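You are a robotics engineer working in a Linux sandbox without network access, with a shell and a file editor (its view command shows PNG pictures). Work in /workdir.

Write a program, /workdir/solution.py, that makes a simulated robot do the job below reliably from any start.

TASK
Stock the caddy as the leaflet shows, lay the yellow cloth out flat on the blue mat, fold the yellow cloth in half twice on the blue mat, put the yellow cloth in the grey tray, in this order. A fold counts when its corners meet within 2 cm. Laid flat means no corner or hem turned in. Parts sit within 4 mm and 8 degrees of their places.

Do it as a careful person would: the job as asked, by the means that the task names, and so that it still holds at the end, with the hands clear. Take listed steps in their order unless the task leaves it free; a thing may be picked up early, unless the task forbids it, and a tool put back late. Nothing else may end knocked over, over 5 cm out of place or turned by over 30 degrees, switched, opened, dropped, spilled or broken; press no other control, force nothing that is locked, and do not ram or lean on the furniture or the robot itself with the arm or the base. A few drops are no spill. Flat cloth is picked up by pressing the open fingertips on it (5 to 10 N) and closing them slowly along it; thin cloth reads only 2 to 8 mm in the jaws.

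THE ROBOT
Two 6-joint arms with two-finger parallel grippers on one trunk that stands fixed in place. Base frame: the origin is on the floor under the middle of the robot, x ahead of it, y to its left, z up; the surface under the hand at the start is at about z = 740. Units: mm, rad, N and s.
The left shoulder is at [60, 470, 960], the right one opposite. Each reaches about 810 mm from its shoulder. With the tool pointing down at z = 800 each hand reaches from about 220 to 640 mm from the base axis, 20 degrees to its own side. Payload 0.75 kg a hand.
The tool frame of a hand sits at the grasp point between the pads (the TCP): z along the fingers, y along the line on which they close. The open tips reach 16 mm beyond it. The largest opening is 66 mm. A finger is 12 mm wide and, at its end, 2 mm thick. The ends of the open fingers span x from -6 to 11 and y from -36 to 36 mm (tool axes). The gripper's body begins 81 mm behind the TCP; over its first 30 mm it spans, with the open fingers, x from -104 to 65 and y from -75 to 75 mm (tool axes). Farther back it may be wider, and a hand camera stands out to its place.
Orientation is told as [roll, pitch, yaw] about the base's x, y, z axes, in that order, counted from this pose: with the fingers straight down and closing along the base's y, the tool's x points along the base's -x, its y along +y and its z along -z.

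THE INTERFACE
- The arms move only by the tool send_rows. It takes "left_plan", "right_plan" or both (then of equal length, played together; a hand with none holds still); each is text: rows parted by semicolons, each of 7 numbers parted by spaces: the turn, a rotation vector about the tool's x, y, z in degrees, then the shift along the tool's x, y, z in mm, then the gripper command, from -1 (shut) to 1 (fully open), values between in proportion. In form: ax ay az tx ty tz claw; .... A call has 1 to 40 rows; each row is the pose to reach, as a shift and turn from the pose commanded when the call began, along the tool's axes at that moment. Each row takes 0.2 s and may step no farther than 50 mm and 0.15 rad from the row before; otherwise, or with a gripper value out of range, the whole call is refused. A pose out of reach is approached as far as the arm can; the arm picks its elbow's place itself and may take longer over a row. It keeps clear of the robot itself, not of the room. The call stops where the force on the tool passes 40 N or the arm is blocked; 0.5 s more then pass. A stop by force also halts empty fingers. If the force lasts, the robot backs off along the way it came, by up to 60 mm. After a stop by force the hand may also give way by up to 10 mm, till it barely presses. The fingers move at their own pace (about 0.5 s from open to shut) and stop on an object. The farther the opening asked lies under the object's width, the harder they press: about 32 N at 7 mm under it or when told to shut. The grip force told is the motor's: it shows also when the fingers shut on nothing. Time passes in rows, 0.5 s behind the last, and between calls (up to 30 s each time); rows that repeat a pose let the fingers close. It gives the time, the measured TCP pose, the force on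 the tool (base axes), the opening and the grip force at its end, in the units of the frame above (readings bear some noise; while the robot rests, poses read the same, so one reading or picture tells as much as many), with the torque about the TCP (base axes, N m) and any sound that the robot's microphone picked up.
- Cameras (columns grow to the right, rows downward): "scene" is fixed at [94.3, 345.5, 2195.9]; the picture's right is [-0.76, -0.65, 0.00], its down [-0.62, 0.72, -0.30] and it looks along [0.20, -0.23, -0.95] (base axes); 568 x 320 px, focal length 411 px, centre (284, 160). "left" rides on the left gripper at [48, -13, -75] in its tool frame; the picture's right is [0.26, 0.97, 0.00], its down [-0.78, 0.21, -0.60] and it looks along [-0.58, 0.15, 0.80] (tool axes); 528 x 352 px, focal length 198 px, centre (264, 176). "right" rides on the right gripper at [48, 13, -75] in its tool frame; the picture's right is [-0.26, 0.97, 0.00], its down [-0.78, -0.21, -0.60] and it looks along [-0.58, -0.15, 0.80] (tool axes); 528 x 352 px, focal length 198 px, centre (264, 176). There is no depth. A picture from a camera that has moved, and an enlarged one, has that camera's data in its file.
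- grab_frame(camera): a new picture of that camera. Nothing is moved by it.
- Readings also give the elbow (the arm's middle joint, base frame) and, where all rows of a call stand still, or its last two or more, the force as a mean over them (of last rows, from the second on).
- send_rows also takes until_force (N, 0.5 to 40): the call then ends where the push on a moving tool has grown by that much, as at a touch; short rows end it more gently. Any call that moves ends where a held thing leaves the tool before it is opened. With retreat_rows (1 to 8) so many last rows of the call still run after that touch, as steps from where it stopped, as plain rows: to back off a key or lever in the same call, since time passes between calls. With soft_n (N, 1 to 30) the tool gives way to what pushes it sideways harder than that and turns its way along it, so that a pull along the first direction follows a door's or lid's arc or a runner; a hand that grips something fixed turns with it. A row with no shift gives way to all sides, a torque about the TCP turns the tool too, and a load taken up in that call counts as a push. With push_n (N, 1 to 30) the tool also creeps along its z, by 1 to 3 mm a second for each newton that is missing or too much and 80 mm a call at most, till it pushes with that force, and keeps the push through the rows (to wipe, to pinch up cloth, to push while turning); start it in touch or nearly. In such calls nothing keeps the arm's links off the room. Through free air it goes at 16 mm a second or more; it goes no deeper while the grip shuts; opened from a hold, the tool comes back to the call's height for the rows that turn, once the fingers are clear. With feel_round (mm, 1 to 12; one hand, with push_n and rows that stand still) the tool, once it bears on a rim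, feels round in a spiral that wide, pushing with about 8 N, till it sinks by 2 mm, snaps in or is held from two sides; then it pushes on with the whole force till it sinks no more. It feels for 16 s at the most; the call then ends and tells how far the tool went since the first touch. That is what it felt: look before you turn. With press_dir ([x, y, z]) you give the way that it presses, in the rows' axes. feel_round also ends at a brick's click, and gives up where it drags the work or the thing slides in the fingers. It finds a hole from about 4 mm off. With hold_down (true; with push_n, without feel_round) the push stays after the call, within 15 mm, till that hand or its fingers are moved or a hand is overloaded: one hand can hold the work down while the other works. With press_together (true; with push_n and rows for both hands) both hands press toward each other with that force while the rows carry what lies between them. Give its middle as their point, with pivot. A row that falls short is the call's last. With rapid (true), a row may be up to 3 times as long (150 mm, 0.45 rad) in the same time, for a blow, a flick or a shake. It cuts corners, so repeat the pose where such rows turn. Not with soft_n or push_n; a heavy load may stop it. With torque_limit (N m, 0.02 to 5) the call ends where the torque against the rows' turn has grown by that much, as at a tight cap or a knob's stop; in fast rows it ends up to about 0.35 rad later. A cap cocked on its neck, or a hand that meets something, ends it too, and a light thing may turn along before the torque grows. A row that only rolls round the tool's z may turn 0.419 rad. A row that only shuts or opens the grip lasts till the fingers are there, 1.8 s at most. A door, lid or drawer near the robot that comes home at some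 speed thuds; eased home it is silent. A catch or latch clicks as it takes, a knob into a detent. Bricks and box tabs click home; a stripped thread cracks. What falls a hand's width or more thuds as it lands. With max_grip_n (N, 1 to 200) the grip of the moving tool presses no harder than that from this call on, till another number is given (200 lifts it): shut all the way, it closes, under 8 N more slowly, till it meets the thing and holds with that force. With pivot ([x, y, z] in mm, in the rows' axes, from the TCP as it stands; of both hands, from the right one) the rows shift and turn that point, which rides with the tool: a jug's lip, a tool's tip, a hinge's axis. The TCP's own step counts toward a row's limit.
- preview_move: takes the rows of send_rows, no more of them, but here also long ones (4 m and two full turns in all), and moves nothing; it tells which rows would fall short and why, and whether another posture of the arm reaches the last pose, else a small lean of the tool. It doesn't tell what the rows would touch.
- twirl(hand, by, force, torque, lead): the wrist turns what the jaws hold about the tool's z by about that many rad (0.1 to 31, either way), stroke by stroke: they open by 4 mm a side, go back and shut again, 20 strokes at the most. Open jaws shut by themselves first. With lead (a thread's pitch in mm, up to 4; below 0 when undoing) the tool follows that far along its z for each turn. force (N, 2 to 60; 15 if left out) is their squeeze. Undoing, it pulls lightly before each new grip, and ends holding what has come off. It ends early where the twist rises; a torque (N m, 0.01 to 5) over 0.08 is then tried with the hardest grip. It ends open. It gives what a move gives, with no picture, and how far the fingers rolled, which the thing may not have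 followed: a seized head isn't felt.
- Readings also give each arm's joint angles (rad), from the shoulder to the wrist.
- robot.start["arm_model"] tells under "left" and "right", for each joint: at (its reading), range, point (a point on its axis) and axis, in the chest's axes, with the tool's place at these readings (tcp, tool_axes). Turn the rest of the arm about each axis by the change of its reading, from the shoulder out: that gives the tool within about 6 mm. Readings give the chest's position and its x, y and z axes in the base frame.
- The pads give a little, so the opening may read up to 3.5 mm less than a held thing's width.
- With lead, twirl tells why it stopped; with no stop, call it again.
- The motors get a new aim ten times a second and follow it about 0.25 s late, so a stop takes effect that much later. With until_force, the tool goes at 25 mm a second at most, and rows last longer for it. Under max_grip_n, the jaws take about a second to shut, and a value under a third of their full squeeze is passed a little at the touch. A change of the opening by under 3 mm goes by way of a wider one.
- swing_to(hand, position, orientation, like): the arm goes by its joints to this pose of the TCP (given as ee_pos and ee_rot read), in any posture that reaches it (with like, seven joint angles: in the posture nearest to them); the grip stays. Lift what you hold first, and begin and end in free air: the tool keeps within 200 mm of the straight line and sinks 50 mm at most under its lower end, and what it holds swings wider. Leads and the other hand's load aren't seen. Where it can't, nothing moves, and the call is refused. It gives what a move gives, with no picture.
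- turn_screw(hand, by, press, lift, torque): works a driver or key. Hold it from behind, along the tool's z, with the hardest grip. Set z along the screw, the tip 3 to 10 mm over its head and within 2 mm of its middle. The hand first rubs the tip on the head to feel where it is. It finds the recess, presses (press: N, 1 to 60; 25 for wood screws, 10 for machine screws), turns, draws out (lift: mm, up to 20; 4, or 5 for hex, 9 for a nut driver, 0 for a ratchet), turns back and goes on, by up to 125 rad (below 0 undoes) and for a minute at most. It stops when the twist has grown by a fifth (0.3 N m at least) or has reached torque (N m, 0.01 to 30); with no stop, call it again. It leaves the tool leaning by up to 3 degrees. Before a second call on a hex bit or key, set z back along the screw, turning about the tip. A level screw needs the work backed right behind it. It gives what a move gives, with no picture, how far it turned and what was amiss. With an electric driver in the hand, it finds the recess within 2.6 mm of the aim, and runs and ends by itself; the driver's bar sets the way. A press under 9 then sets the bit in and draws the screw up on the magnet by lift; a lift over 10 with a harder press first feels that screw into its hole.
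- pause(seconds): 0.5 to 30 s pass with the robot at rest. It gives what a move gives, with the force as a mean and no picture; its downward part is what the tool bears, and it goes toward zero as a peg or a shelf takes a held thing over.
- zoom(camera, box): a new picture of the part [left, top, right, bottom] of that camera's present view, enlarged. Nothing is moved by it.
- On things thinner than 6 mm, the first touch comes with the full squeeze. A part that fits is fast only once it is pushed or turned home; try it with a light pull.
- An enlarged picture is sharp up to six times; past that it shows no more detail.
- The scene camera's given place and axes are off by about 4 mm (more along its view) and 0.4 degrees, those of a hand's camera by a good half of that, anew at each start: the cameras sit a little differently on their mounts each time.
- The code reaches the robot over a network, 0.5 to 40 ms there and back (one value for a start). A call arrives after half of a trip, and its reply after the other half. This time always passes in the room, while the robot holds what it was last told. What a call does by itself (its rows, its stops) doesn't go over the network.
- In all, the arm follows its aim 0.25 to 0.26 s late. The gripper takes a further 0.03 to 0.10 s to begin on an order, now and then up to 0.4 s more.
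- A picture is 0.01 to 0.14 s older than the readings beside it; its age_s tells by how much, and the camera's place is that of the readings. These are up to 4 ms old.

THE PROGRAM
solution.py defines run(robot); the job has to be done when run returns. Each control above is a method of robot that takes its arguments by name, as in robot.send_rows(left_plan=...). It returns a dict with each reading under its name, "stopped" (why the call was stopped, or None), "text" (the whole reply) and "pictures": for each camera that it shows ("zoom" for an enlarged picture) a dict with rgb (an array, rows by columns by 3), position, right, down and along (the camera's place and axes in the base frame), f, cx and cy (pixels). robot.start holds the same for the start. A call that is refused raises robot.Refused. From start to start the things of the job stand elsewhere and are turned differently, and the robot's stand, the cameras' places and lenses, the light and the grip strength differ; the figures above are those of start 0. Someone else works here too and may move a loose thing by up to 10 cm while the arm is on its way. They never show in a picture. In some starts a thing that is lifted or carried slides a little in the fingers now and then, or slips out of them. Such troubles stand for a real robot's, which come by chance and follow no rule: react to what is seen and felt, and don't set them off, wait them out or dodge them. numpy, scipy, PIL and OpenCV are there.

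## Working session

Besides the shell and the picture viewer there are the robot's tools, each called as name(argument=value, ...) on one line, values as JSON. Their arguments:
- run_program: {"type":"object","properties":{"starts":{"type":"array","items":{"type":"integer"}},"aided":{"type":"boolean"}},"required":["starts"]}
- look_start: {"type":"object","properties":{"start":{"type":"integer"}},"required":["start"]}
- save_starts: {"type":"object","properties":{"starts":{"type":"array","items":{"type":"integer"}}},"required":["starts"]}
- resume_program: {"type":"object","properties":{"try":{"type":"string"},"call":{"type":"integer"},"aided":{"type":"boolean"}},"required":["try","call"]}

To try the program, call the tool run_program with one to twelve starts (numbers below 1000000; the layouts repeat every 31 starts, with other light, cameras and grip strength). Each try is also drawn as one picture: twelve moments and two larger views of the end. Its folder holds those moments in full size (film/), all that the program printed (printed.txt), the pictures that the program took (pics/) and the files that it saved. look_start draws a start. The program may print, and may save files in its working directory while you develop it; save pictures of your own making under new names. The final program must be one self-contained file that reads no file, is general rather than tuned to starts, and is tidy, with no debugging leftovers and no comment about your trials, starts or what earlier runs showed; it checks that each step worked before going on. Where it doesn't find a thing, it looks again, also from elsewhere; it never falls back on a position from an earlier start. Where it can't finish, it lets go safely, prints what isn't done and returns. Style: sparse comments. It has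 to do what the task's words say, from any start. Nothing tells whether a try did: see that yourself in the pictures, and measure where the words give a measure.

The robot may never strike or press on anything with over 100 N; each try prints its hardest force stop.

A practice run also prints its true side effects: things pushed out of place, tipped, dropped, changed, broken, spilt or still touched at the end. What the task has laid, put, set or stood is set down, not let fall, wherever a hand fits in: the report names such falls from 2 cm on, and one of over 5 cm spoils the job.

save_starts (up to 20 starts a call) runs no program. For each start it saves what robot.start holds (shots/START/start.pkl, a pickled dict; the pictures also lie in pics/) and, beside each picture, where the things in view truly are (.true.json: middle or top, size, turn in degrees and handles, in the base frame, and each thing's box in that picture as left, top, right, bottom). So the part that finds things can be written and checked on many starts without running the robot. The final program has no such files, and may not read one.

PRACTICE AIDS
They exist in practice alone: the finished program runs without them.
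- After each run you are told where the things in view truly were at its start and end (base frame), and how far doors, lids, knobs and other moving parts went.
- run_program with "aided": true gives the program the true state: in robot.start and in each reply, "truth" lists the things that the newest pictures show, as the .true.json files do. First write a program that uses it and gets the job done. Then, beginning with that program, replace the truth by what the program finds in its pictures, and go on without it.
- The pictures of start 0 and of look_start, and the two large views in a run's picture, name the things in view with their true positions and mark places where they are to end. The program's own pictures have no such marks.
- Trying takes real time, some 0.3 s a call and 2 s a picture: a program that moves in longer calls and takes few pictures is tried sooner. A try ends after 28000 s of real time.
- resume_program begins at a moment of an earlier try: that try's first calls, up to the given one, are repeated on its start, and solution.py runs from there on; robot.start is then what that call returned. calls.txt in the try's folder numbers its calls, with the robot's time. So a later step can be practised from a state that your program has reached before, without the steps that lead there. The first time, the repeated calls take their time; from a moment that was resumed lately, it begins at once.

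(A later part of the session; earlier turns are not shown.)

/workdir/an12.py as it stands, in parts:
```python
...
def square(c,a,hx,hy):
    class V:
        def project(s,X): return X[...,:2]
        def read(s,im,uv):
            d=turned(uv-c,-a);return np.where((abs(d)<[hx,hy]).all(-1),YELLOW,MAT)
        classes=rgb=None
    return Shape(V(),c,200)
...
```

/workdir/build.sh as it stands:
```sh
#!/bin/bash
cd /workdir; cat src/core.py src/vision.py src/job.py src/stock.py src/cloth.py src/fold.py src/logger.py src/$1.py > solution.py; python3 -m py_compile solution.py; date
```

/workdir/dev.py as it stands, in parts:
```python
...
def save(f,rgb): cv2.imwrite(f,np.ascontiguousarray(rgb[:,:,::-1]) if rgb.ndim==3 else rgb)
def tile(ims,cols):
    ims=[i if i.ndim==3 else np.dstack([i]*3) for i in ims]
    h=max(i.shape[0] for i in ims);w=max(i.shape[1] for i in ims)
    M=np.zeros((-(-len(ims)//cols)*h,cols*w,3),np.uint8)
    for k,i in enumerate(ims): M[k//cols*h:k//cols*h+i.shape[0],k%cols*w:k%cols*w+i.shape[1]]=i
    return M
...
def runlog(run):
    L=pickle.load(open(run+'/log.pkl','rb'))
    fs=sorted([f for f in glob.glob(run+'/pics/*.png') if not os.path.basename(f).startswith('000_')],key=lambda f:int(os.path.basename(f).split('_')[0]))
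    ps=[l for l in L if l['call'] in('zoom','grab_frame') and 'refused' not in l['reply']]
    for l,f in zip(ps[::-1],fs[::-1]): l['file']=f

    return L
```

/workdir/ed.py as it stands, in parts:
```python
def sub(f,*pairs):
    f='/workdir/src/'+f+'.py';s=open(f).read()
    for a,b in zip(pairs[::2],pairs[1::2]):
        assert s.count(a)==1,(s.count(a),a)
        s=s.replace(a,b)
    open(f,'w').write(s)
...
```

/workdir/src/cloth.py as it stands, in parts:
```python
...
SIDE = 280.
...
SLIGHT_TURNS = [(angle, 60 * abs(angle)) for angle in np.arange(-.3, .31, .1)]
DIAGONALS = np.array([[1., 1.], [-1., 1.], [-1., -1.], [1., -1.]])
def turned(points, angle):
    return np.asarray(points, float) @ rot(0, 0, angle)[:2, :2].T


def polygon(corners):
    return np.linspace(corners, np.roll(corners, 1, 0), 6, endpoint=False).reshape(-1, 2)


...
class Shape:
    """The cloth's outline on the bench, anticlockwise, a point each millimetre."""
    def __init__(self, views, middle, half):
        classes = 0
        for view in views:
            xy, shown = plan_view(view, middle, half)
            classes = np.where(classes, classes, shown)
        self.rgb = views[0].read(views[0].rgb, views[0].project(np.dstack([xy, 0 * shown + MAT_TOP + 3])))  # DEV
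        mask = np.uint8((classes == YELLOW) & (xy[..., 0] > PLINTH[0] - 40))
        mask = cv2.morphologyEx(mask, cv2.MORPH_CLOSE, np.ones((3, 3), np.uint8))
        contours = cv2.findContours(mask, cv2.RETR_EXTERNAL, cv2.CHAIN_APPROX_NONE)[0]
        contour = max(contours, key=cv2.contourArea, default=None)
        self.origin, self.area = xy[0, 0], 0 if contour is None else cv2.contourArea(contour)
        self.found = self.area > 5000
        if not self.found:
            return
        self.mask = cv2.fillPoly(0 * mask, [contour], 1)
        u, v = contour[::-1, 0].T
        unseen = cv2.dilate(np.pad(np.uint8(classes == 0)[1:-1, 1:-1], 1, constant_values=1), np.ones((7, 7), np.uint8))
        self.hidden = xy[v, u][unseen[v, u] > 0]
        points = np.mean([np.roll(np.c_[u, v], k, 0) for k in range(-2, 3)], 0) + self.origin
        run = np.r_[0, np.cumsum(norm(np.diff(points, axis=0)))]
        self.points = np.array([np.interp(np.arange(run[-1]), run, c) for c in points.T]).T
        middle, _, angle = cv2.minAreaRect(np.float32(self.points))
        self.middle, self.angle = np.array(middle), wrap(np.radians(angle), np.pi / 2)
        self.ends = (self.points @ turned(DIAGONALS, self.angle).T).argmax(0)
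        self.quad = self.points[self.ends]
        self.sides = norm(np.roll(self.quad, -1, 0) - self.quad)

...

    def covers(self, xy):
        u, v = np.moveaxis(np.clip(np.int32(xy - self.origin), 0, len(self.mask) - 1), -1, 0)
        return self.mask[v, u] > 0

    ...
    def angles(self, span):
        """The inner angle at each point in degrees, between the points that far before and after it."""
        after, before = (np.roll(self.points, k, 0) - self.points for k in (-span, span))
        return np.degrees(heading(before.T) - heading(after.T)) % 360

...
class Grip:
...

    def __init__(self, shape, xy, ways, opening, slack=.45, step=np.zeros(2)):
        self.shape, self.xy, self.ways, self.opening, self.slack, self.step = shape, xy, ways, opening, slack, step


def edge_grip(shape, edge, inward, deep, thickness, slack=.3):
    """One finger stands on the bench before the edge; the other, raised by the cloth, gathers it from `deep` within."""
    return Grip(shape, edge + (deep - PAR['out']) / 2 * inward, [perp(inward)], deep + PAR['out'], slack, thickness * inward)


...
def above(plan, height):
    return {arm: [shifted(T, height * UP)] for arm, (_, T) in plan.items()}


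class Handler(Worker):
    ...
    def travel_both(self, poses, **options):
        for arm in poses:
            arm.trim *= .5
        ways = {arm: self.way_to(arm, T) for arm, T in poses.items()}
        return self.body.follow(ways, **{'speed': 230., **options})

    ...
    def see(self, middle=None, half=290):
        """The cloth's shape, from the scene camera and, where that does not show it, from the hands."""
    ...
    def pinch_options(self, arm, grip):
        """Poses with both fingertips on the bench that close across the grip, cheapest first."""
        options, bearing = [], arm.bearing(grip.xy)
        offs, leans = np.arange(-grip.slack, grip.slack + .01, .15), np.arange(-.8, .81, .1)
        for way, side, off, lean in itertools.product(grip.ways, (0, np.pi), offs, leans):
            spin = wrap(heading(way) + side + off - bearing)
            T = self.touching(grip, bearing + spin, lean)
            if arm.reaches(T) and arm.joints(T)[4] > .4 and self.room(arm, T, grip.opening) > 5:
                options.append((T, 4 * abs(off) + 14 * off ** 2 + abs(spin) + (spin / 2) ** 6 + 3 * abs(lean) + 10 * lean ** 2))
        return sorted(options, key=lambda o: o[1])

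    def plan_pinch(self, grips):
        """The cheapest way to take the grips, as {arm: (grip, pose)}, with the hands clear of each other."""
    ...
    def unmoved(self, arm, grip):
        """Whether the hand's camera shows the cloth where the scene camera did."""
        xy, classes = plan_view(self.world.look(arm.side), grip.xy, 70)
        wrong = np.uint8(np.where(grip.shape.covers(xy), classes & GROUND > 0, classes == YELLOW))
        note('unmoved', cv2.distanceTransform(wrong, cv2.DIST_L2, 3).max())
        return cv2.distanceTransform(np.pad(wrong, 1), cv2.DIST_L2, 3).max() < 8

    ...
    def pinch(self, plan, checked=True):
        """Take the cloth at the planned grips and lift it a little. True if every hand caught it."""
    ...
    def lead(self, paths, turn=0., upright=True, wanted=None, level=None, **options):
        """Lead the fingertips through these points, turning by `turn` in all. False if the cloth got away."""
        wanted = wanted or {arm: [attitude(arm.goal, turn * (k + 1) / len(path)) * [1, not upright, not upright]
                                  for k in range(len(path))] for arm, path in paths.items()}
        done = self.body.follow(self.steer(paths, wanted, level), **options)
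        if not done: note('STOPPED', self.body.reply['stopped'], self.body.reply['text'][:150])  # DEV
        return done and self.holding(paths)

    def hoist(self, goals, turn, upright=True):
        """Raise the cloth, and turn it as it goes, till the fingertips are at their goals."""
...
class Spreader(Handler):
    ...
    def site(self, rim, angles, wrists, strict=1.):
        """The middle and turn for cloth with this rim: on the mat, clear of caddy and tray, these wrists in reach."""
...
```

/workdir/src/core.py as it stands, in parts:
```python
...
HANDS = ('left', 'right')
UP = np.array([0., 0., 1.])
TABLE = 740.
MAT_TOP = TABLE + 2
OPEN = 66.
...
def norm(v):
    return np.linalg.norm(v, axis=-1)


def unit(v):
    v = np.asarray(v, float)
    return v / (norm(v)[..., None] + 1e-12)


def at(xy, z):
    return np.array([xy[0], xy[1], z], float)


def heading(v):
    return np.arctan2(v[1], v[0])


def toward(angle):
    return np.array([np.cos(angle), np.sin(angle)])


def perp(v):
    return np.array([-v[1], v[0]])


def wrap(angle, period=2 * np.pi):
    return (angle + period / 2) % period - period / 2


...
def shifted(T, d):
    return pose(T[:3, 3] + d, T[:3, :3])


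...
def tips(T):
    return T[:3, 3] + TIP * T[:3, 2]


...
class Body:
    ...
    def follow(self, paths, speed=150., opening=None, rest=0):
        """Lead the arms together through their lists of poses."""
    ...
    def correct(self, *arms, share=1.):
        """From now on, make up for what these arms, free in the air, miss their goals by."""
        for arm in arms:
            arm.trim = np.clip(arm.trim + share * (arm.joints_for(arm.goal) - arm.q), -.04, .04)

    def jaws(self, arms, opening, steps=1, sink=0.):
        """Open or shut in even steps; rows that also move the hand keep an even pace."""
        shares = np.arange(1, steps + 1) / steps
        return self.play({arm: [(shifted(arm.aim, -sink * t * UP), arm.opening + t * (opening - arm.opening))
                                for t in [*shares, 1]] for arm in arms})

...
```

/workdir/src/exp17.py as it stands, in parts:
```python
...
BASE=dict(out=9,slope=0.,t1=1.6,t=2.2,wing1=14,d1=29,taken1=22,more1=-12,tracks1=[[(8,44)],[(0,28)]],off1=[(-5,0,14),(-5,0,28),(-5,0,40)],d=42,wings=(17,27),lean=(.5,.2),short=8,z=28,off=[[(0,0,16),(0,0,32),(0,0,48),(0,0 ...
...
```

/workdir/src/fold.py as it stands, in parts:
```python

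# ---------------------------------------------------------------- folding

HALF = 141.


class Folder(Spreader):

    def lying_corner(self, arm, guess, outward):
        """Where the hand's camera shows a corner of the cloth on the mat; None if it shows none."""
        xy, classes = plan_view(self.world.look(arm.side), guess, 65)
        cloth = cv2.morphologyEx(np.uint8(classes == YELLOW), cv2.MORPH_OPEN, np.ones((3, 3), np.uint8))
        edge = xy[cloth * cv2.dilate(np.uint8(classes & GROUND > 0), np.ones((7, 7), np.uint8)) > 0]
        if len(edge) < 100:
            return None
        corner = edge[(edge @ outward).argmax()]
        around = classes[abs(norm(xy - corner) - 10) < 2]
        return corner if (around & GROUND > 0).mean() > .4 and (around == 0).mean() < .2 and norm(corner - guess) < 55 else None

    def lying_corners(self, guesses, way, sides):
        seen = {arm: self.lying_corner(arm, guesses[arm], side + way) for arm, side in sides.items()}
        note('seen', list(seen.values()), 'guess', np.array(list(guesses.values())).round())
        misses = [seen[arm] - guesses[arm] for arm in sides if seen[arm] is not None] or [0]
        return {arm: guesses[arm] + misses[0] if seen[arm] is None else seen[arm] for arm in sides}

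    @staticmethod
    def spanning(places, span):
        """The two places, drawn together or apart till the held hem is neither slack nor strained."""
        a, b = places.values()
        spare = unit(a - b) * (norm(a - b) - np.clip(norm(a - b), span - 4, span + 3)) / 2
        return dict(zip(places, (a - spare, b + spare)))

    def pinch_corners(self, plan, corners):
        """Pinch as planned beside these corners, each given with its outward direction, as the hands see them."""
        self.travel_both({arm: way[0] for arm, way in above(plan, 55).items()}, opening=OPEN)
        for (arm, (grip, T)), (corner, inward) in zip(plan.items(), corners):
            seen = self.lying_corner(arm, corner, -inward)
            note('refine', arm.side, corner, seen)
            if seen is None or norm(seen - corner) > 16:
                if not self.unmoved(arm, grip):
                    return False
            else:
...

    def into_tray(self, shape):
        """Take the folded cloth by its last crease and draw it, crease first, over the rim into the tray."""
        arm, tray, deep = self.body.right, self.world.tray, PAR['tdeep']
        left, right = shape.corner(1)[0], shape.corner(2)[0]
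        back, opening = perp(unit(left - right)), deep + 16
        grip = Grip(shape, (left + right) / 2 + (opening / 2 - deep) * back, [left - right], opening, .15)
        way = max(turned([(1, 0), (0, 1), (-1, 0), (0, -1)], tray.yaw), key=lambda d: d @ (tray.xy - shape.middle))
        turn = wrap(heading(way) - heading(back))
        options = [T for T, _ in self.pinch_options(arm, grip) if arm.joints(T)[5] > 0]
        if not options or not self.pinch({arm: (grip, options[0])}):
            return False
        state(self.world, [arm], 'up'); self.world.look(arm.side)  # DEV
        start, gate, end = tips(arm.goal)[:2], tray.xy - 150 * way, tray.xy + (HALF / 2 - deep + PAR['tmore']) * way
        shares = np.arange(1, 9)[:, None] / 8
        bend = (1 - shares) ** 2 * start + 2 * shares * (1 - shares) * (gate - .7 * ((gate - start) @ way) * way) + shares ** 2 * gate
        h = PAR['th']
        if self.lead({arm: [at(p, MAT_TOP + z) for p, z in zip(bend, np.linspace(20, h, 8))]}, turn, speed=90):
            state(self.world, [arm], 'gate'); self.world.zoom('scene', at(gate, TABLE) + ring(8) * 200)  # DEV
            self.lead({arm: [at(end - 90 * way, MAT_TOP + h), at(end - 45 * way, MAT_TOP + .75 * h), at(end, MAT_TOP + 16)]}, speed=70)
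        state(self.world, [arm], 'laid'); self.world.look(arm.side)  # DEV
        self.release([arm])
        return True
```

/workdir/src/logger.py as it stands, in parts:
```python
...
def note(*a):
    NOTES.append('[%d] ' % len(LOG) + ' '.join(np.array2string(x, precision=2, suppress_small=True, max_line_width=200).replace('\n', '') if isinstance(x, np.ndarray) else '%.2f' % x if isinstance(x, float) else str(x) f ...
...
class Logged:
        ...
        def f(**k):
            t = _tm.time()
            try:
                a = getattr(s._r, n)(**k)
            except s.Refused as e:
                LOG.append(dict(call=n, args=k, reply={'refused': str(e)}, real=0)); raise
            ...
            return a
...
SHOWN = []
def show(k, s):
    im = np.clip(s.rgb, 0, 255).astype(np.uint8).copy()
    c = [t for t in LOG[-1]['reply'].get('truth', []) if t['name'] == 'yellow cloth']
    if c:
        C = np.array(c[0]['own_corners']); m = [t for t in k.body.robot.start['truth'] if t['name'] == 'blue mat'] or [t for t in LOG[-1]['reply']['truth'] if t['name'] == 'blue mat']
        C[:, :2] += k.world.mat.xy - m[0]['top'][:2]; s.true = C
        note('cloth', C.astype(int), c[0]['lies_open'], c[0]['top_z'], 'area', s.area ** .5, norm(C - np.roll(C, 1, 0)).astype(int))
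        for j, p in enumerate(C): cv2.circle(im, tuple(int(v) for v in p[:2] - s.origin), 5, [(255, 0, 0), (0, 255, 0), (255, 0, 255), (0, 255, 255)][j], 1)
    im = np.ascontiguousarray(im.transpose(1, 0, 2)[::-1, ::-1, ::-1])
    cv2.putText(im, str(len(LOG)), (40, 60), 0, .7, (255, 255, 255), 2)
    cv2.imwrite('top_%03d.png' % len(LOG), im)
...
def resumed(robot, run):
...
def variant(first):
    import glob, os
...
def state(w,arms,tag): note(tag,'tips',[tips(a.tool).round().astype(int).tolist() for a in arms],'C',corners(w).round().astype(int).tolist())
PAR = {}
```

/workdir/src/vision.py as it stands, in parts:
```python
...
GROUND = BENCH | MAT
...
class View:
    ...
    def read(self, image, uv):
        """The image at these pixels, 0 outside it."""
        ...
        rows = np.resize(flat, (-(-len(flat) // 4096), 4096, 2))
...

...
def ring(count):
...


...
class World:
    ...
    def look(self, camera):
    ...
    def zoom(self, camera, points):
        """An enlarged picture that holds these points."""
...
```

```bash
cd /workdir && cat src/job.py && cat src/exp11.py && sed -n 1,60p src/stock.py && grep -n "def \|^class " src/vision.py src/stock.py && cat dev.py | head -60
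```

```text
# ---------------------------------------------------------------- looking round

HIGH = TABLE + 290


class Worker:
    def __init__(self, body, world):
        self.body, self.world = body, world

    def room(self, arm, T, gap, ignore=()):
        """The least distance of hand, forearm and load, at this pose, from the other things."""
        X = arm.shape(T, gap, 1)
        X += [apply(T @ p.local(), p.hull()) for p in self.world.parts if p.holder is arm and p not in ignore]
        return self.world.clearance(np.vstack(X), ignore)

    def way_to(self, arm, T):
        """Up, across above whatever stands between, and down to T."""
        A = arm.goal
        for z in np.arange(max(min(A[2, 3], T[2, 3]), TABLE + 50), HIGH + 200, 25):
            up, over = (arm.within_reach(shifted(P, max(0, z - P[2, 3]) * UP)) for P in (A, T))
            way = [up] + arm.route(up, over)
            if z > HIGH or all(self.room(arm, P, OPEN) > 16 for P in way[1:-1]):
                return way + [T]
        return arm.route(A, T)

    def travel(self, arm, T, **options):
        arm.trim *= .5
        return self.body.move(arm, *self.way_to(arm, T), **{'speed': 230., 'rest': 1, **options})

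    def park(self, arm):
        self.travel(arm, arm.pointing(at(arm.shoulder[:2] * [1, 1.35] + [270, 0], HIGH)))

    def find_mat(self):
        world = self.world
        for arm in (None, self.body.left):
            if arm:
                self.park(arm)
            view = world.look('scene')
            if world.search(world.mat, [view]) and world.fit(view, world.mat):
                return view
        raise Failed('the blue mat was not found')

    def calibrate(self, arm):
        """Look at the mat in several postures to learn how arm and camera truly stand."""
        world, views, fitted = self.world, [], 0
        out = toward(arm.bearing(world.mat.xy))
        distance = norm(world.mat.xy - arm.shoulder[:2])
        for back, aside, z, spin, lean in ((90, 110, 300, -1.3, -.1), (170, 0, 400, 0, -.2),
                                           (90, -110, 300, 1.3, -.1), (260, 0, 220, 0, .25)):
            p = at(arm.shoulder[:2] + out * min(distance - back, 500) + perp(out) * aside, TABLE + z)
            self.travel(arm, arm.pointing(p, arm.bearing(p) + spin, lean), opening=OPEN)
            views.append(world.look(arm.side))
            fitted += bool(world.fit(views[-1], world.mat))
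        if fitted < 2:
            raise Failed('the %s hand camera does not find the mat' % arm.side)
        return views

    def sweep(self, arm, stations):
        views = []
        for bearing, distance, spin in stations:
            bearing, spin = np.sign(arm.shoulder[1]) * np.array([bearing, spin])
            p = at(arm.shoulder[:2] + toward(bearing) * distance, HIGH + 20)
            self.travel(arm, arm.pointing(p, bearing + spin))
            views += [self.world.look(arm.side)]
        return views + [self.overview()]

    def overview(self):
        return self.world.zoom('scene', block((TABLE, 230, 800, -120, 640), (TABLE + 120, 230, 800, -120, 640), (2, 2, 2)))

    def locate(self, thing, views, near=None):
        world = self.world
        before = thing.base, world.x.copy(), world.P.copy()
        if world.search(thing, views, near):
            if isinstance(thing, Leaflet) or any([world.fit(view, thing, .45) for view in views]):
                return True
        thing.base, world.x[:], world.P = before
        return False

    def seek(self, thing):
        """Look for a thing from more and more places."""
        views = []
        for stations in ([(-.9, 470, 0), (-.1, 400, 0)], [(-.5, 560, .9), (-1.1, 300, -.6), (.2, 500, -1)]):
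            views += self.sweep(self.body.right if thing is self.world.tray else self.body.left, stations)
            if self.locate(thing, views):
                return views
        raise Failed('the %s was not found' % thing.name)

    def refresh(self, views, *others):
        """Follow whatever has been moved since it was last seen."""
        world = self.world
        for thing in world.things[3:]:
            if thing.base is not None and not (thing.holder or thing.stocked or thing in others) \
                    and world.gone(thing, views):
                note('GONE', thing.name)
                self.locate(thing, views, thing.xy)
        for part in world.parts:
            if part.stocked:
                world.put(part, pose(world.caddy.seat(part)))

    def survey(self):
        body, world = self.body, self.world
        for arm in body.arms.values():
            body.swing(arm, arm.tool)
        self.park(body.right)
        scene = self.find_mat()
        views = self.calibrate(body.left)
        views = self.sweep(body.left, [(-.5, 520, .3), (0, 480, -.4), (0, 250, -.3)]) + views + [scene]
        for thing in world.things[1:]:
            if not self.locate(thing, views) and thing is not world.tray:
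                self.seek(thing)
        return views  # DEV
@logged
def run(robot):
    b=Body(robot);w=World(b);k=Stocker(b,w)
    k.survey()
    for p in w.parts:
        note('=====',p.name,b.reply['time_s']);k.stock(p)
    k.park(b.left);k.calibrate(b.right);k.seek(w.tray);dump(w)
    note('===== flatten',b.reply['time_s'])
    f=Folder(b,w);f.flatten();note('===== flat',b.reply['time_s'])


# ---------------------------------------------------------------- stocking the caddy

class Slipped(Exception):
    pass


class Stocker(Worker):
    SPINS = np.radians(np.arange(-165, 166, 15))

    def __init__(self, body, world):
        super().__init__(body, world)
        self.arm, self.caddy = body.left, world.caddy

    def best(self, options, gap, ignore):
        """Of these (tool pose, pose to come from, cost), the one within reach that leaves the hand most room."""
        arm, chosen, merit = self.arm, None, -np.inf
        for T, before, cost in sorted(options, key=lambda o: o[2]):
            if 15 - cost > merit and arm.reaches(T) and arm.reaches(before):
                cost += 12 * max(0, .7 - arm.joints(T)[4])
                room = min(self.room(arm, blend(T, before, t), gap, ignore) for t in (0, .5, 1))
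                room = min(room, 15, np.vstack(arm.shape(T, gap, 0))[:, 2].min() - TABLE)
                if room > 1 and room - cost > merit:
                    chosen, merit = T, room - cost
        note('best', ignore[0].name, merit)
        return chosen

    def grasp_for(self, part, gap, back, *ignore):
        p = apply(part.pose, part.grip_at * UP)
        poses = [(leaning(p, self.arm.bearing(p) + spin, lean), 2 * abs(spin) + 9 * abs(lean))
                 for spin in self.SPINS for lean in np.arange(-.9, .95, .1) if lean * np.cos(spin) > -.35]
        return self.best([(T, drawn_back(T, back), cost) for T, cost in poses], gap, [part, *ignore])

    def clear_way_to(self, part, gap, back):
        nearer = [p for p in self.world.parts if not p.stocked and norm(p.xy - part.xy) < 230
                  and norm(p.xy - self.arm.shoulder[:2]) < norm(part.xy - self.arm.shoulder[:2])]
        if not nearer:
            raise Failed('the hand cannot get at the %s' % part.name)
        other = min(nearer, key=lambda p: (self.grasp_for(part, gap, back, p) is None, norm(p.xy - part.xy)))
        if self.pick(other):
            self.stand_aside(other, part.xy)

    def holds(self, part):
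        return abs(self.arm.gap - 2 * part.radius + 1.5) < 6

    def pick(self, part):
        """Take the standing part. False if it was not where it had been seen, or not caught."""
        arm, body, world = self.arm, self.body, self.world
        gap, back = min(OPEN, 2 * part.radius + 22), part.height - part.grip_at + TIP + 18
        T = self.grasp_for(part, gap, back)
        if T is None:
            self.clear_way_to(part, gap, back)
            return False
        self.travel(arm, drawn_back(T, back), opening=OPEN)
        self.refresh([world.look(arm.side), self.overview()])
        if norm(part.xy - T[:2, 3]) > 12:
            return False
        world.loosen(part.slot, [3, 3, 0, 0, 0, 0])
        if not world.fit(world.zoom(arm.side, apply(part.pose, part.hull(10))), part, .4):
src/vision.py:9:def colour_classes(rgb):
src/vision.py:22:class View:
src/vision.py:25:    def __init__(self, world, camera, picture):
src/vision.py:43:    def robot_mask(self):
src/vision.py:57:    def pose(self, x=None):
src/vision.py:64:    def pixels(self, X):
src/vision.py:67:    def project(self, X):
src/vision.py:70:    def on_plane(self, uv, z):
src/vision.py:76:    def read(self, image, uv):
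src/vision.py:83:    def find_edges(self, uv, normal, reach, inner, outer, lenience):
src/vision.py:103:def ring(count):
src/vision.py:107:def outline(half, spacing):
src/vision.py:119:def edge_set(X, out, inner, outer, along=None):
src/vision.py:125:class Thing:
src/vision.py:131:    def __init__(self, name):
src/vision.py:136:    def local(self, x=None):
src/vision.py:140:    def pose(self):
src/vision.py:144:    def xy(self):
src/vision.py:148:    def yaw(self):
src/vision.py:151:    def bonus(self, view, place):
src/vision.py:154:    def hides(self, eye, X):
src/vision.py:158:class Slab(Thing):
src/vision.py:159:    def __init__(self, name, size, colour, around, period):
src/vision.py:165:    def probes(self):
src/vision.py:171:    def hull(self, margin=0.):
src/vision.py:175:    def edges(self, eye):
src/vision.py:180:    def beyond(self, xy):
src/vision.py:184:    def distance(self, X):
src/vision.py:189:class Tray(Slab):
src/vision.py:192:    def __init__(self):
src/vision.py:195:    def distance(self, X):
src/vision.py:200:class Caddy(Slab):
src/vision.py:204:    def __init__(self, parts):
src/vision.py:208:    def probes(self):
src/vision.py:212:    def bonus(self, view, place):
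src/vision.py:223:    def edges(self, eye):
src/vision.py:227:    def hides(self, eye, X):
src/vision.py:231:    def seat(self, part):
src/vision.py:235:class Leaflet(Thing):
src/vision.py:241:    def face(self, across, up):
src/vision.py:244:    def probes(self):
src/vision.py:249:    def distance(self, X):
src/vision.py:256:class Part(Thing):
src/vision.py:261:    def __init__(self, name, profile, cap_from, colour, cap_colour, grip_at, hole, bore):
src/vision.py:268:    def radius_at(self, z):
src/vision.py:271:    def probes(self):
src/vision.py:277:    def hull(self, margin=0.):
src/vision.py:281:    def crosses(self, eye, X, before):
src/vision.py:290:    def hides(self, eye, X):
src/vision.py:293:    def edges(self, eye):
src/vision.py:316:    def distance(self, X):
src/vision.py:321:def leaflet_parts():
src/vision.py:341:class World:
src/vision.py:344:    def __init__(self, body):
src/vision.py:362:    def forget(self, slot, spread):
src/vision.py:366:    def loosen(self, slot, spread):
src/vision.py:369:    def put(self, thing, T, spread=None, holder=None):
src/vision.py:373:    def tie_fingertips(self, arm):
src/vision.py:381:    def look(self, camera):
src/vision.py:384:    def zoom(self, camera, points):
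src/vision.py:398:    def ground(self, xy):
src/vision.py:404:    def rate(self, thing, views, xy, yaw):
src/vision.py:413:            def place(X):
src/vision.py:426:    def gone(self, thing, views):
src/vision.py:432:    def search(self, thing, views, near=None, within=150.):
src/vision.py:459:    def seen_from(self, view, thing, x):
src/vision.py:466:    def visible_edges(self, view, thing, T):
src/vision.py:480:    def fit(self, view, thing, least=.5):
src/vision.py:515:    def clearance(self, X, ignore=()):
src/stock.py:5:class Slipped(Exception):
src/stock.py:9:class Stocker(Worker):
src/stock.py:12:    def __init__(self, body, world):
src/stock.py:16:    def best(self, options, gap, ignore):
src/stock.py:29:    def grasp_for(self, part, gap, back, *ignore):
src/stock.py:35:    def clear_way_to(self, part, gap, back):
src/stock.py:44:    def holds(self, part):
src/stock.py:47:    def pick(self, part):
src/stock.py:84:    def check_hold(self, part):
src/stock.py:97:    def standing_at(self, part, foot, like):
src/stock.py:103:    def release_for(self, part, foot):
src/stock.py:110:    def let_go(self, part):
src/stock.py:117:    def stand_aside(self, part, away_from=(0, 0)):
src/stock.py:136:    def sight_caddy(self, part):
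src/stock.py:147:    def insert(self, part):
src/stock.py:156:        def lower(height, aside=(0, 0), **options):
src/stock.py:189:    def sits(self, part):
src/stock.py:201:    def stock(self, part):
import json,cv2,numpy as np,pickle,glob,os
def load(f):
    f=f[:-4] if f.endswith('.png') else f
    p=json.load(open(f+'.json'))
    for k in ('position','right','down','along'): p[k]=np.array(p[k],float)
    p['rgb']=cv2.imread(f+'.png')[:,:,::-1].copy()
    return p
def proj(p,X):
    d=np.array(X,float)-p['position']
    z=d@p['along']
    return np.stack([d@p['right']/z*p['f']+p['cx'],d@p['down']/z*p['f']+p['cy']],-1)
def rect(p,c,z,half,res,yaw=0):
    a=np.arange(-half,half,res)
    U,V=np.meshgrid(a,-a)
    cs,sn=np.cos(yaw),np.sin(yaw)
    X=np.stack([c[0]+cs*U-sn*V,c[1]+sn*U+cs*V,np.full_like(U,z)],-1)
    uv=proj(p,X).astype(np.float32)-.5
    return cv2.remap(p['rgb'],uv[...,0],uv[...,1],cv2.INTER_CUBIC)
def save(f,rgb): cv2.imwrite(f,np.ascontiguousarray(rgb[:,:,::-1]) if rgb.ndim==3 else rgb)
def tile(ims,cols):
    ims=[i if i.ndim==3 else np.dstack([i]*3) for i in ims]
    h=max(i.shape[0] for i in ims);w=max(i.shape[1] for i in ims)
    M=np.zeros((-(-len(ims)//cols)*h,cols*w,3),np.uint8)
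    for k,i in enumerate(ims): M[k//cols*h:k//cols*h+i.shape[0],k%cols*w:k%cols*w+i.shape[1]]=i
    return M
def truth(i):
    T={}
    for c in ['scene','left','right']:
        for t in json.load(open(f'/workdir/shots/{i}/pics/000_{c}.true.json'))['things']: T[t['name']]=t
    return T
def runlog(run):
    L=pickle.load(open(run+'/log.pkl','rb'))
    fs=sorted([f for f in glob.glob(run+'/pics/*.png') if not os.path.basename(f).startswith('000_')],key=lambda f:int(os.path.basename(f).split('_')[0]))
    ps=[l for l in L if l['call'] in('zoom','grab_frame') and 'refused' not in l['reply']]
    for l,f in zip(ps[::-1],fs[::-1]): l['file']=f

    return L
```

```bash
cd /workdir && for r in 071 072 056; do grep -v -e real -e lies runs/$r*/notes.txt; done
```

```text
[0] {}
[3] site 2.64 [385.02  -9.67] 0.00
[5] cloth [[ 262  -84  750] [ 538  -98  745] [ 543 -115  743] [ 262  -91  745]] 0.50 757.00 area 198.84 [  8 276  17 282]
[5] plan2 [(np.True_, 29, [284.0, 30.0], [-0.9, 0.4, -1.7]), (np.True_, 19, [281.0, -63.0], [0.1, 0.5, 2.6])] 33.00
[7] unmoved 0.955
[8] unmoved 0.955
[11] press left [0.22 1.56 0.66] 18.00 47
[11] press right [-1.1  -0.91 -1.08] 14.70 47
[12] nipped [3.9, 6.2] [[1.0, -2.0, 1.0], [-2.0, -1.0, -1.0]] [-0.044, 0.043]
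[13] up tips [[282, 30, 764], [279, -63, 762]] C [[274, -92, 773], [508, -90, 745], [515, -107, 743], [278, -83, 771]]
[13] steer room [52, 55] apart 32.48 short [0, 0] end [[0, 0, 0], [0, 0, 0]]
[14] hang tips [[286, 29, 1001], [285, -62, 1008]] C [[283, -92, 1019], [301, -67, 753], [303, -49, 743], [284, -83, 1017]]
[14] steer room [60, 60] apart 32.48 short [0, 0] end [[0, 0, 0], [0, 0, 0]]
[15] drag tips [[379, 22, 959], [375, -70, 960]] C [[372, -100, 970], [315, -55, 745], [310, -39, 743], [374, -90, 968]]
[16] steer room [60, 60] apart 32.48 short [0, 0] end [[0, 0, 0], [0, 0, 0]]
[17] mid tips [[430, 16, 818], [426, -76, 819]] C [[421, -105, 830], [324, -67, 746], [291, -35, 743], [426, -96, 827]]
[19] seen [None, None] guess [[338.  42.] [330. -95.]]
[19] steer room [60, 60] apart 32.48 short [0, 0] end [[0, 0, 0], [0, 0, 0]]
[20] end tips [[372, 21, 763], [366, -70, 760]] C [[359, -99, 772], [324, -67, 746], [291, -35, 743], [365, -90, 769]]
[20] aim [369.87  21.94] [366.48 -71.01]
[21] off tips [[371, 22, 761], [365, -71, 759]] C [[341, -99, 753], [323, -68, 743], [291, -35, 743], [347, -96, 743]]
[26] cloth [[341 -98 753] [323 -67 743] [291 -34 743] [347 -95 743]] 0.31 773.00 area 154.37 [12 37 45 82]
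[26] ===== fold2 [12. 37. 37. 46. 82. 83.]
[0] {'drag': 90, 'lap': 45, 'z': 28, 'short': 2}
[3] site 2.64 [385.02  -9.67] 0.00
[5] cloth [[ 262  -84  750] [ 538  -98  745] [ 543 -115  743] [ 262  -91  745]] 0.50 757.00 area 198.84 [  8 276  17 282]
[5] plan2 [(np.True_, 29, [284.0, 30.0], [-0.9, 0.4, -1.7]), (np.True_, 19, [281.0, -63.0], [0.1, 0.5, 2.6])] 33.00
[7] unmoved 0.955
[8] unmoved 0.955
[11] press left [0.91 2.35 0.67] 20.70 47
[11] press right [-0.46  0.33 -1.08] 13.80 47
[14] nipped [2.3, 2.3] [[-0.0, -3.0, 1.0], [-2.0, 0.0, -1.0]] [-0.047, 0.043]
[15] up tips [[285, 27, 772], [283, -59, 770]] C [[277, -78, 801], [513, -105, 745], [520, -121, 743], [278, -78, 770]]
[15] steer room [52, 55] apart 32.48 short [0, 0] end [[0, 0, 0], [0, 0, 0]]
[16] hang tips [[288, 29, 1010], [285, -62, 1016]] C [[282, -82, 1047], [291, -120, 781], [276, -122, 769], [280, -81, 1016]]
[16] steer room [60, 60] apart 32.48 short [0, 0] end [[0, 0, 0], [0, 0, 0]]
[17] drag tips [[409, 20, 943], [405, -72, 940]] C [[402, -91, 971], [330, -115, 749], [302, -108, 753], [400, -90, 939]]
[18] steer room [60, 60] apart 32.48 short [0, 0] end [[0, 0, 0], [0, 0, 0]]
[19] mid tips [[460, 13, 820], [457, -76, 821]] C [[454, -96, 853], [342, -117, 744], [327, -109, 758], [452, -95, 821]]
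[21] seen [None, None] guess [[367.  39.] [360. -98.]]
[21] steer room [60, 60] apart 32.48 short [0, 0] end [[0, 0, 0], [0, 0, 0]]
[22] end tips [[408, 16, 774], [403, -73, 772]] C [[399, -92, 804], [342, -118, 745], [327, -109, 758], [398, -92, 772]]
[22] aim [405.73  18.75] [402.34 -74.2 ]
[23] off tips [[406, 18, 772], [402, -74, 771]] C [[380, -91, 784], [342, -118, 745], [326, -109, 756], [371, -84, 764]]
[28] cloth [[ 360  -92  761] [ 342 -117  745] [ 325 -109  752] [ 368  -88  744]] 0.29 765.00 area 150.25 [19 34 20 48]
[28] ===== fold2 [19. 20. 35. 39. 40. 49.]
[0] {'from': 1, 'wings': (17, 22), 'lean': (0.4, 0.3)}
[3] site 2.64 [385.02  -9.67] 0.00
[5] cloth [[ 262  -84  750] [ 538  -98  745] [ 543 -115  743] [ 262  -91  745]] 0.50 757.00 area 198.84 [  8 276  17 282]
[5] plan2 [(423, 29, [281.0, 30.0], [-0.6, 0.5, -2.0]), (399, 19, [277.0, -68.0], [0.3, 0.4, 2.4])] 35.53
[9] press left [1.28 0.27 2.04] 19.10 54
[9] press right [-0.52 -1.48  0.26] 15.80 54
[10] nipped [2.3, 3.1] [[4.0, -1.0, 2.0], [2.0, -2.0, 0.0]]
[11] up tips [[279, 30, 762], [277, -65, 765]] C [[276, -73, 786], [513, -101, 745], [520, -116, 743], [270, -81, 766]]
[12] steer room [39, 30] apart 30.83 short [0, 0] end [[0, 0, 0], [0, 0, 0]]
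[13] apex tips [[385, 21, 852], [382, -77, 857]] C [[382, -84, 878], [513, -101, 745], [520, -116, 743], [375, -92, 858]]
[13] steer room [60, 60] apart 30.83 short [0, 0] end [[0, 0, 0], [0, 0, 0]]
[14] end tips [[491, 11, 756], [486, -83, 756]] C [[486, -90, 777], [515, -101, 750], [521, -116, 743], [480, -99, 758]]
[16] open tips [[491, 11, 756], [487, -82, 756]] C [[494, -79, 781], [516, -106, 752], [521, -116, 743], [489, -88, 763]]
[17] steer room [60, 60] apart 35.53 short [0, 0] end [[0, -2, -4], [0, 0, 0]]
[18] fwd tips [[513, 6, 765], [511, -86, 767]] C [[516, -92, 775], [516, -107, 752], [521, -116, 743], [499, -98, 763]]
[19] steer room [60, 60] apart 55.54 short [0, 0] end [[0, -13, -5], [0, 0, 0]]
[20] away tips [[545, 4, 798], [542, -88, 800]] C [[524, -102, 757], [516, -109, 751], [521, -116, 743], [502, -103, 757]]
[23] cloth [[ 524 -101  757] [ 516 -108  751] [ 521 -115  743] [ 502 -102  757]] 0.26 762.00 area 141.46 [22 12 11 26]
[23] ===== fold2 [12. 12. 16. 20. 22. 27.]
```

```bash
cd /workdir
ls runs/072*/ runs/072*/pics runs/056*/pics; python3 - <<'P'
from dev import *
L=runlog(glob.glob('runs/072*')[0])
fs=[(k+1,l['file']) for k,l in enumerate(L) if 'file' in l]
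print(fs)
ims=[cv2.imread(f)[:,:,::-1] for k,f in fs[3:]]
save('v/a.png',tile(ims,3))
print([t for t in L[-1]['reply']['truth'] if 'cloth' in t['name']])
P
```

```text
runs/056_start45/pics:
344_zoom.json
344_zoom.png
349_zoom.json
349_zoom.png
356_zoom.json
356_zoom.png
360_zoom.json
360_zoom.png
362_zoom.json
362_zoom.png
364_zoom.json
364_zoom.png
366_zoom.json
366_zoom.png
368_zoom.json
368_zoom.png

runs/072_start45/:
calls.txt
film
film.png
log.pkl
notes.txt
pics
printed.txt
solution.py
start.pkl
top_005.png
top_028.png

runs/072_start45/pics:
344_zoom.json
344_zoom.png
349_zoom.json
349_zoom.png
351_left.json
351_left.png
352_right.json
352_right.png
363_right.json
363_right.png
365_left.json
365_left.png
366_right.json
366_right.png
369_right.json
369_right.png
371_zoom.json
371_zoom.png
373_zoom.json
373_zoom.png
[(5, 'runs/072_start45/pics/349_zoom.png'), (7, 'runs/072_start45/pics/351_left.png'), (8, 'runs/072_start45/pics/352_right.png'), (18, 'runs/072_start45/pics/363_right.png'), (20, 'runs/072_start45/pics/365_left.png'), (21, 'runs/072_start45/pics/366_right.png'), (24, 'runs/072_start45/pics/369_right.png'), (26, 'runs/072_start45/pics/371_zoom.png'), (28, 'runs/072_start45/pics/373_zoom.png')]
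[{'name': 'yellow cloth', 'centre': [419.0, -46.0, 747.0], 'corners': [[329.0, -110.0, 752.0], [482.0, -119.0, 746.0], [494.0, 22.0, 750.0], [341.0, 23.0, 743.0]], 'top_z': 765.0, 'own_corners': [[364.0, -93.0, 761.0], [346.0, -118.0, 745.0], [329.0, -110.0, 752.0], [372.0, -89.0, 744.0]], 'lies_open': 0.29}]
```

View /workdir/v/a.png

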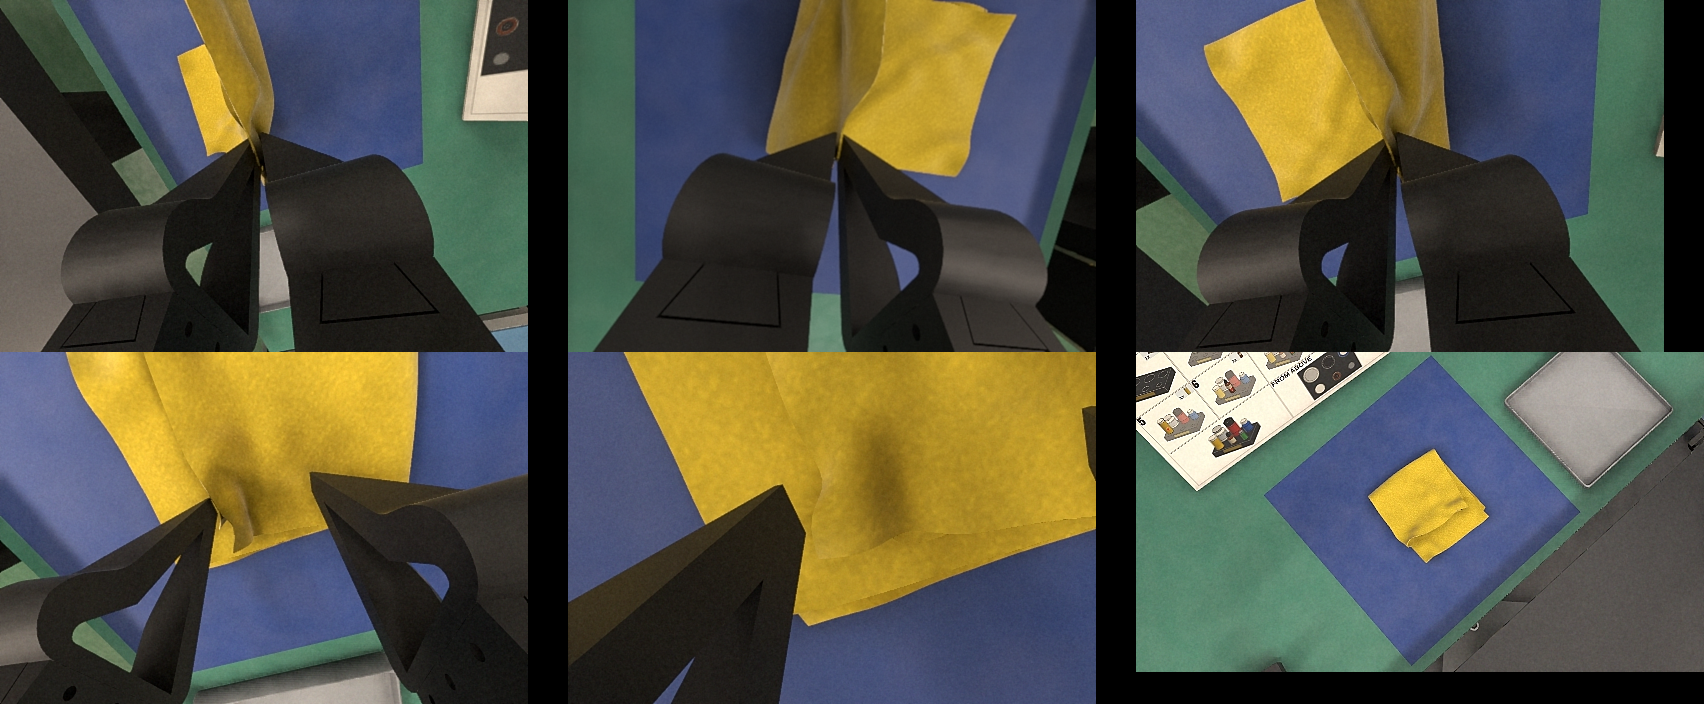

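```bash
cd /workdir && cp src/fold.py src/fold_072.py && cp src/cloth.py src/cloth_072.py && python3 - <<'P'
from ed import *
sub('cloth',"classes = np.where(classes, classes, shown)","classes = np.where((classes == 0) | (shown & GROUND > 0), shown, classes)",
"""    def covers(self, xy):""","""    def tip(self, outward, guess, within):
        \"\"\"The outline's farthest point that way, if it is in plain view and near the guess.\"\"\"
        if self.found:
            xy = self.points[(self.points @ outward - 1e3 * (norm(self.points - guess) > within + 10)).argmax()]
            if norm(xy - guess) < within and (norm(self.hidden - xy) > 7).all():
                return xy

    def covers(self, xy):""",
"slack=.45, step=np.zeros(2)):","slack=.45, step=np.zeros(2), erect=1.):",
"self.shape, self.xy, self.ways, self.opening, self.slack, self.step = shape, xy, ways, opening, slack, step",
"self.shape, self.xy, self.ways, self.opening = shape, xy, ways, opening\n        self.slack, self.step, self.erect = slack, step, erect",
"def edge_grip(shape, edge, inward, deep, thickness, slack=.3):","def edge_grip(shape, edge, inward, deep, thickness, slack=.3, erect=1.):",
"(deep - PAR['out']) / 2 * inward, [perp(inward)], deep + PAR['out'], slack, thickness * inward)","(deep - 9) / 2 * inward, [perp(inward)], deep + 9, slack, thickness * inward, erect)",
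"""                options.append((T, 4 * abs(off) + 14 * off ** 2 + abs(spin) + (spin / 2) ** 6 + 3 * abs(lean) + 10 * lean ** 2))""",
"""                options.append((T, 4 * abs(off) + 14 * off ** 2 + abs(spin) + (spin / 2) ** 6
                                + grip.erect * (3 * abs(lean) + 10 * lean ** 2)))""")
s=open('src/fold.py').read()
tray=s[s.index('    def into_tray'):]
open('src/fold.py','w').write('''

# ---------------------------------------------------------------- folding

HALF = 141.


class Folder(Spreader):

    def lower_corners(self, guesses, away, sides):
        """Where the corners of the half that lies on the mat are, as all three cameras show them."""
        middle = np.mean(list(guesses.values()), 0) + HALF / 2 * away
        views = [self.world.zoom('scene', at(middle, TABLE) + ring(12) * 220)] + [self.world.look(h) for h in HANDS]
        shape = Shape(views, middle, 220)
        show(self, shape, True)  # DEV
        seen = {arm: shape.tip(side - away, guesses[arm], 65) for arm, side in sides.items()}
        note('seen', *seen.values(), 'guess', np.array(list(guesses.values())).round())
        misses = [seen[arm] - guesses[arm] for arm in sides if seen[arm] is not None] or [0]
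        corners = {arm: guesses[arm] + misses[0] if seen[arm] is None else seen[arm] for arm in sides}
        if shape.found: note('lying', [int(shape.covers(corners[arm] - 20 * side + np.arange(-20, 200)[:, None] * away).sum()) for arm, side in sides.items()], 'width', norm(np.subtract(*corners.values())))  # DEV
        return corners

    def pinch_corners(self, plan, corners):
        """Pinch as planned beside these corners, each given with its inward direction, as the hands see them."""
        self.travel_both({arm: way[0] for arm, way in above(plan, 55).items()}, opening=OPEN)
        for (arm, (grip, T)), (corner, inward) in zip(plan.items(), corners):
            seen = Shape([self.world.look(arm.side)], corner + 60 * inward, 120).tip(-inward, corner, 16)
            note('refine', arm.side, corner, seen)
            if seen is not None:
                plan[arm] = grip, shifted(T, at(.8 * (seen - corner), 0))
            elif not self.unmoved(arm, grip):
                return False
        return self.pinch(plan, checked=False)

    def double(self, wings, taken, middle, angle, drag, aside=0.):
        """Let the cloth hang, trail its lower half toward `angle` and lay the held half back on it.

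        The jaws hold `taken` of its length and leave these wings of it beside them."""
        body, away, single = self.body, toward(angle), taken < 33
        chord = np.subtract(*(tips(arm.goal)[:2] for arm in wings))
        span, sides = norm(chord), dict(zip(wings, (perp(away), -perp(away))))
        length, radius = SIDE - taken, HALF - taken
        corners = {arm: middle - HALF / 2 * away + side * (span + sum(wings.values())) / 2 for arm, side in sides.items()}

        def through(*track, aside=0., **options):
            a, b = (corners[arm] - wings[arm] * side for arm, side in sides.items())
            across, width = unit(a - b), np.clip(norm(a - b), span - 3, span + 3)
            return self.lead({arm: [at((a + b) / 2 + (aside + s * width / 2) * across - on * perp(across), MAT_TOP + z)
                                    for on, z in track] for arm, s in zip(wings, (1, -1))}, upright=single, **options)

        def arc(*slopes):
            return [(HALF - PAR['arc'] * radius * np.cos(a), 5 + PAR['arc'] * radius * np.sin(a)) for a in np.radians(slopes)]

        if not (self.hoist(dict.fromkeys(wings, at(middle - (HALF / 2 + drag) * away, MAT_TOP + length + 36)),
                           wrap(heading(perp(away)) - heading(chord)), single)
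                and not state(self.world, wings, 'hang')  # DEV
                and through((-drag, length + 10), (30 - drag, length - 15), (80, length - 45), (130, radius + 56),
                            (165, radius + 18), (HALF, radius), speed=100)):
            return False
        for track in (arc(62, 38), [(taken + PAR['short'][not single], PAR['z'])]):
            state(self.world, wings, 'mid')  # DEV
            body.correct(*wings, share=.6)
            corners = self.lower_corners(corners, away, sides)
            if not through(*track, aside=aside, level=-away, speed=80):
                return False
        state(self.world, wings, 'end'); self.lower_corners(corners, away, sides)  # DEV
        body.jaws(wings, 56, 2, sink=-4)
        body.follow({arm: [shifted(arm.goal, 40 * UP)] for arm in wings}, speed=90)
        return True

    def first_fold(self, shape):
        """Take the near hem and fold the cloth into a strip that points away from the robot."""
        grips, wing, deep = [], 14, 29
        for k, s in ((1, 1), (2, -1)):
            corner, inward = shape.corner(k)
            along, across = turned(inward, s * np.pi / 4), turned(inward, -s * np.pi / 4)
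            grips.append(edge_grip(shape, corner + wing * across, along, deep, 1.6))
        plan = self.plan_pinch(grips)
        if not plan or not self.pinch_corners(plan, [shape.corner(1), shape.corner(2)]):
            return False
        state(self.world, plan, 'up')  # DEV
        middle, angle = self.site(polygon(DIAGONALS * [HALF, SIDE + 20] / 2), [(np.pi / 2 + a, c) for a, c in SLIGHT_TURNS],
                                  [[(-40, 130), (50, -120)], [(70, -130), (-50, 140)]])
        return self.double(dict.fromkeys(plan, wing), deep, middle, angle, 0, -PAR['aside'])

    def second_fold(self, shape):
        """Take the strip's near end and fold it into a square."""
        corners, deep = [shape.corner(k)[0] for k in range(4)], 38
        way = unit(corners[0] + corners[3] - corners[1] - corners[2])
        plan = self.plan_pinch([edge_grip(shape, corners[1] - 17 * perp(way), way, deep, 2.2, .15),
                                edge_grip(shape, corners[2] + 27 * perp(way), way, deep, 2.2, .15, 4)])
        if not plan or not self.pinch(plan):
            return False
        state(self.world, plan, 'up'); note('gaps', [a.gap for a in plan])  # DEV
        middle, angle = self.site(polygon(DIAGONALS * HALF / 2), SLIGHT_TURNS,
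                                  [[(-110, 130 * s), (90, 130 * s)] for s in (1, -1)])
        return self.double(dict(zip(plan, (17, 27))), deep, middle, angle, 38)

'''+tray)
sub('logger',"def show(k, s):","def show(k, s, outline=False):",
"    im = np.ascontiguousarray(im.transpose","    if outline and s.found: cv2.polylines(im, [np.int32(s.points - s.origin)], True, (255, 255, 255))\n    im = np.ascontiguousarray(im.transpose",
"        note('cloth', C.astype(int)","        if not outline: note('cloth', C.astype(int)",
"PAR = {}","""PAR = {}
def rep(w, s, tag):
    C = corners(w); D = C - np.roll(C, 1, 0)
    note('=====', tag, '3d', norm(D).round(), 'xy', norm(D[:, :2]).round(), 'diag', norm(C[:2] - C[2:]).round(), 'sides', s.sides.round(), 'ang', s.angles(14)[s.ends].round(), 'area', s.area ** .5)""")
open('src/exp18.py','w').write('''BASE=dict(slope=0.,arc=.95,short=(0,0),z=28,aside=5,tdeep=32,tmore=10,th=50)
VAR=[dict()]*29
@logged
def run(robot):
    PAR.update(BASE);v=VAR[variant(73)];PAR.update(v);note(v)
    b,w,alt=resumed(robot,'032_start45');f=Folder(b,w)
    s=f.see();ok=f.first_fold(s);s=f.see();rep(w,s,'fold1')
    if not ok: return
    f.second_fold(s);s=f.see();rep(w,s,'fold2')
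''')
P
cat ed.py; cat t.py; cat dry.py; sed -n 1,100p src/vision.py | grep -n "GROUND"; ./build.sh exp18
```

```text
def sub(f,*pairs):
    f='/workdir/src/'+f+'.py';s=open(f).read()
    for a,b in zip(pairs[::2],pairs[1::2]):
        assert s.count(a)==1,(s.count(a),a)
        s=s.replace(a,b)
    open(f,'w').write(s)
def redef(f,name,new):
    """replace the def/class that begins with `name` (with its indent)"""
    f='/workdir/src/'+f+'.py';L=open(f).read().split('\n')
    k=[i for i,l in enumerate(L) if l.startswith(name)];assert len(k)==1,(name,k)
    i=k[0];ind=len(name)-len(name.lstrip());j=i+1
    while j<len(L) and (not L[j].strip() or len(L[j])-len(L[j].lstrip())>ind): j+=1
    while not L[j-1].strip(): j-=1
    L[i:j]=new.strip('\n').split('\n') if new else []
    open(f,'w').write('\n'.join(L))
from dry import *
exec(open('src/exp15.py').read());PAR.update(BASE);Folder.unmoved=lambda *a:True
for run,call,fn in (('042_start45',5,'first_fold'),('042_start45',26,'second_fold'),('056_start45',23,'into_tray')):
    b,w=dry(run,call,'032_start45');f=Folder(b,w);NOTES.clear()
    s=f.see();getattr(f,fn)(s);print(fn,*[n for n in NOTES if 'steer' in n or 'plan' in n or 'site' in n],[a.q[3:] for a in f.arms],sep='\n')
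# dry run: a kinematic robot that shows stored pictures
from hv import *
class Dry:
    Refused=Exception
    def __init__(s,b): s.b=b;s.start=b.robot.start;s.t=0
    def send_rows(s,**k):
        r=dict(stopped=None,text='',time_s=s.t)
        for h,a in s.b.arms.items():
            T,g=a.read,a.gap
            if h+'_plan' in k:
                v=np.array(k[h+'_plan'].split(';')[-1].split(),float);q=a.joints(a.aim@pose(v[3:6],rot(np.radians(v[:3]))));T=a.forward(q-a.lead(q,a.way));g=max(2,(v[6]+1)*33)
            r.update({h+'_ee_pos':T[:3,3],h+'_ee_rot':Rotation.from_matrix(T[:3,:3]@DOWN).as_euler('xyz'),h+'_finger_gap':g,h+'_contact_force':[0,0,0]})
        return r
    def grab_frame(s,camera,box=None):
        if camera=='scene': p=s.pic
        else:
            a=s.b.arms[camera];C=a.read@a.mount;p=dict(s.start['pictures'][camera],position=C[:3,3],right=C[:3,0],down=C[:3,1],along=C[:3,2]);p['rgb']=0*p['rgb']
        return dict(pictures={camera:p,'zoom':p})
    zoom=grab_frame
import lib
def dry(run,call,base=None):
    b,w=world_of(base or run);L=runlog('runs/'+run);b.take([l['reply'] for l in L[:call] if 'left_ee_pos' in l['reply']][-1])
    for a in b.arms.values(): a.aim=a.read;a.goal=a.tool
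    b.robot=Dry(b);b.robot.pic=load(L[call-1]['file']);lib.show=lambda *a:0;lib.state=lambda *a:0
    return b,w
if __name__=='__main__':
    for run,call in (('031_start10',241),('031_start13',212),('031_start5',261),('031_start12',254)):
        b,w=dry(run,call);f=Folder(b,w);NOTES.clear()
        def stop(a): Folder.put_down(f,a);raise StopIteration
        f.put_down=stop
        try: f.flatten()
        except StopIteration: pass
        print('\n'.join(n for n in NOTES if 'press' not in n and 'shut' not in n and 'room [60, 60]' not in n and 'unmoved' not in n))
6:GROUND = BENCH | MAT
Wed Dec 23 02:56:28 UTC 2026
```

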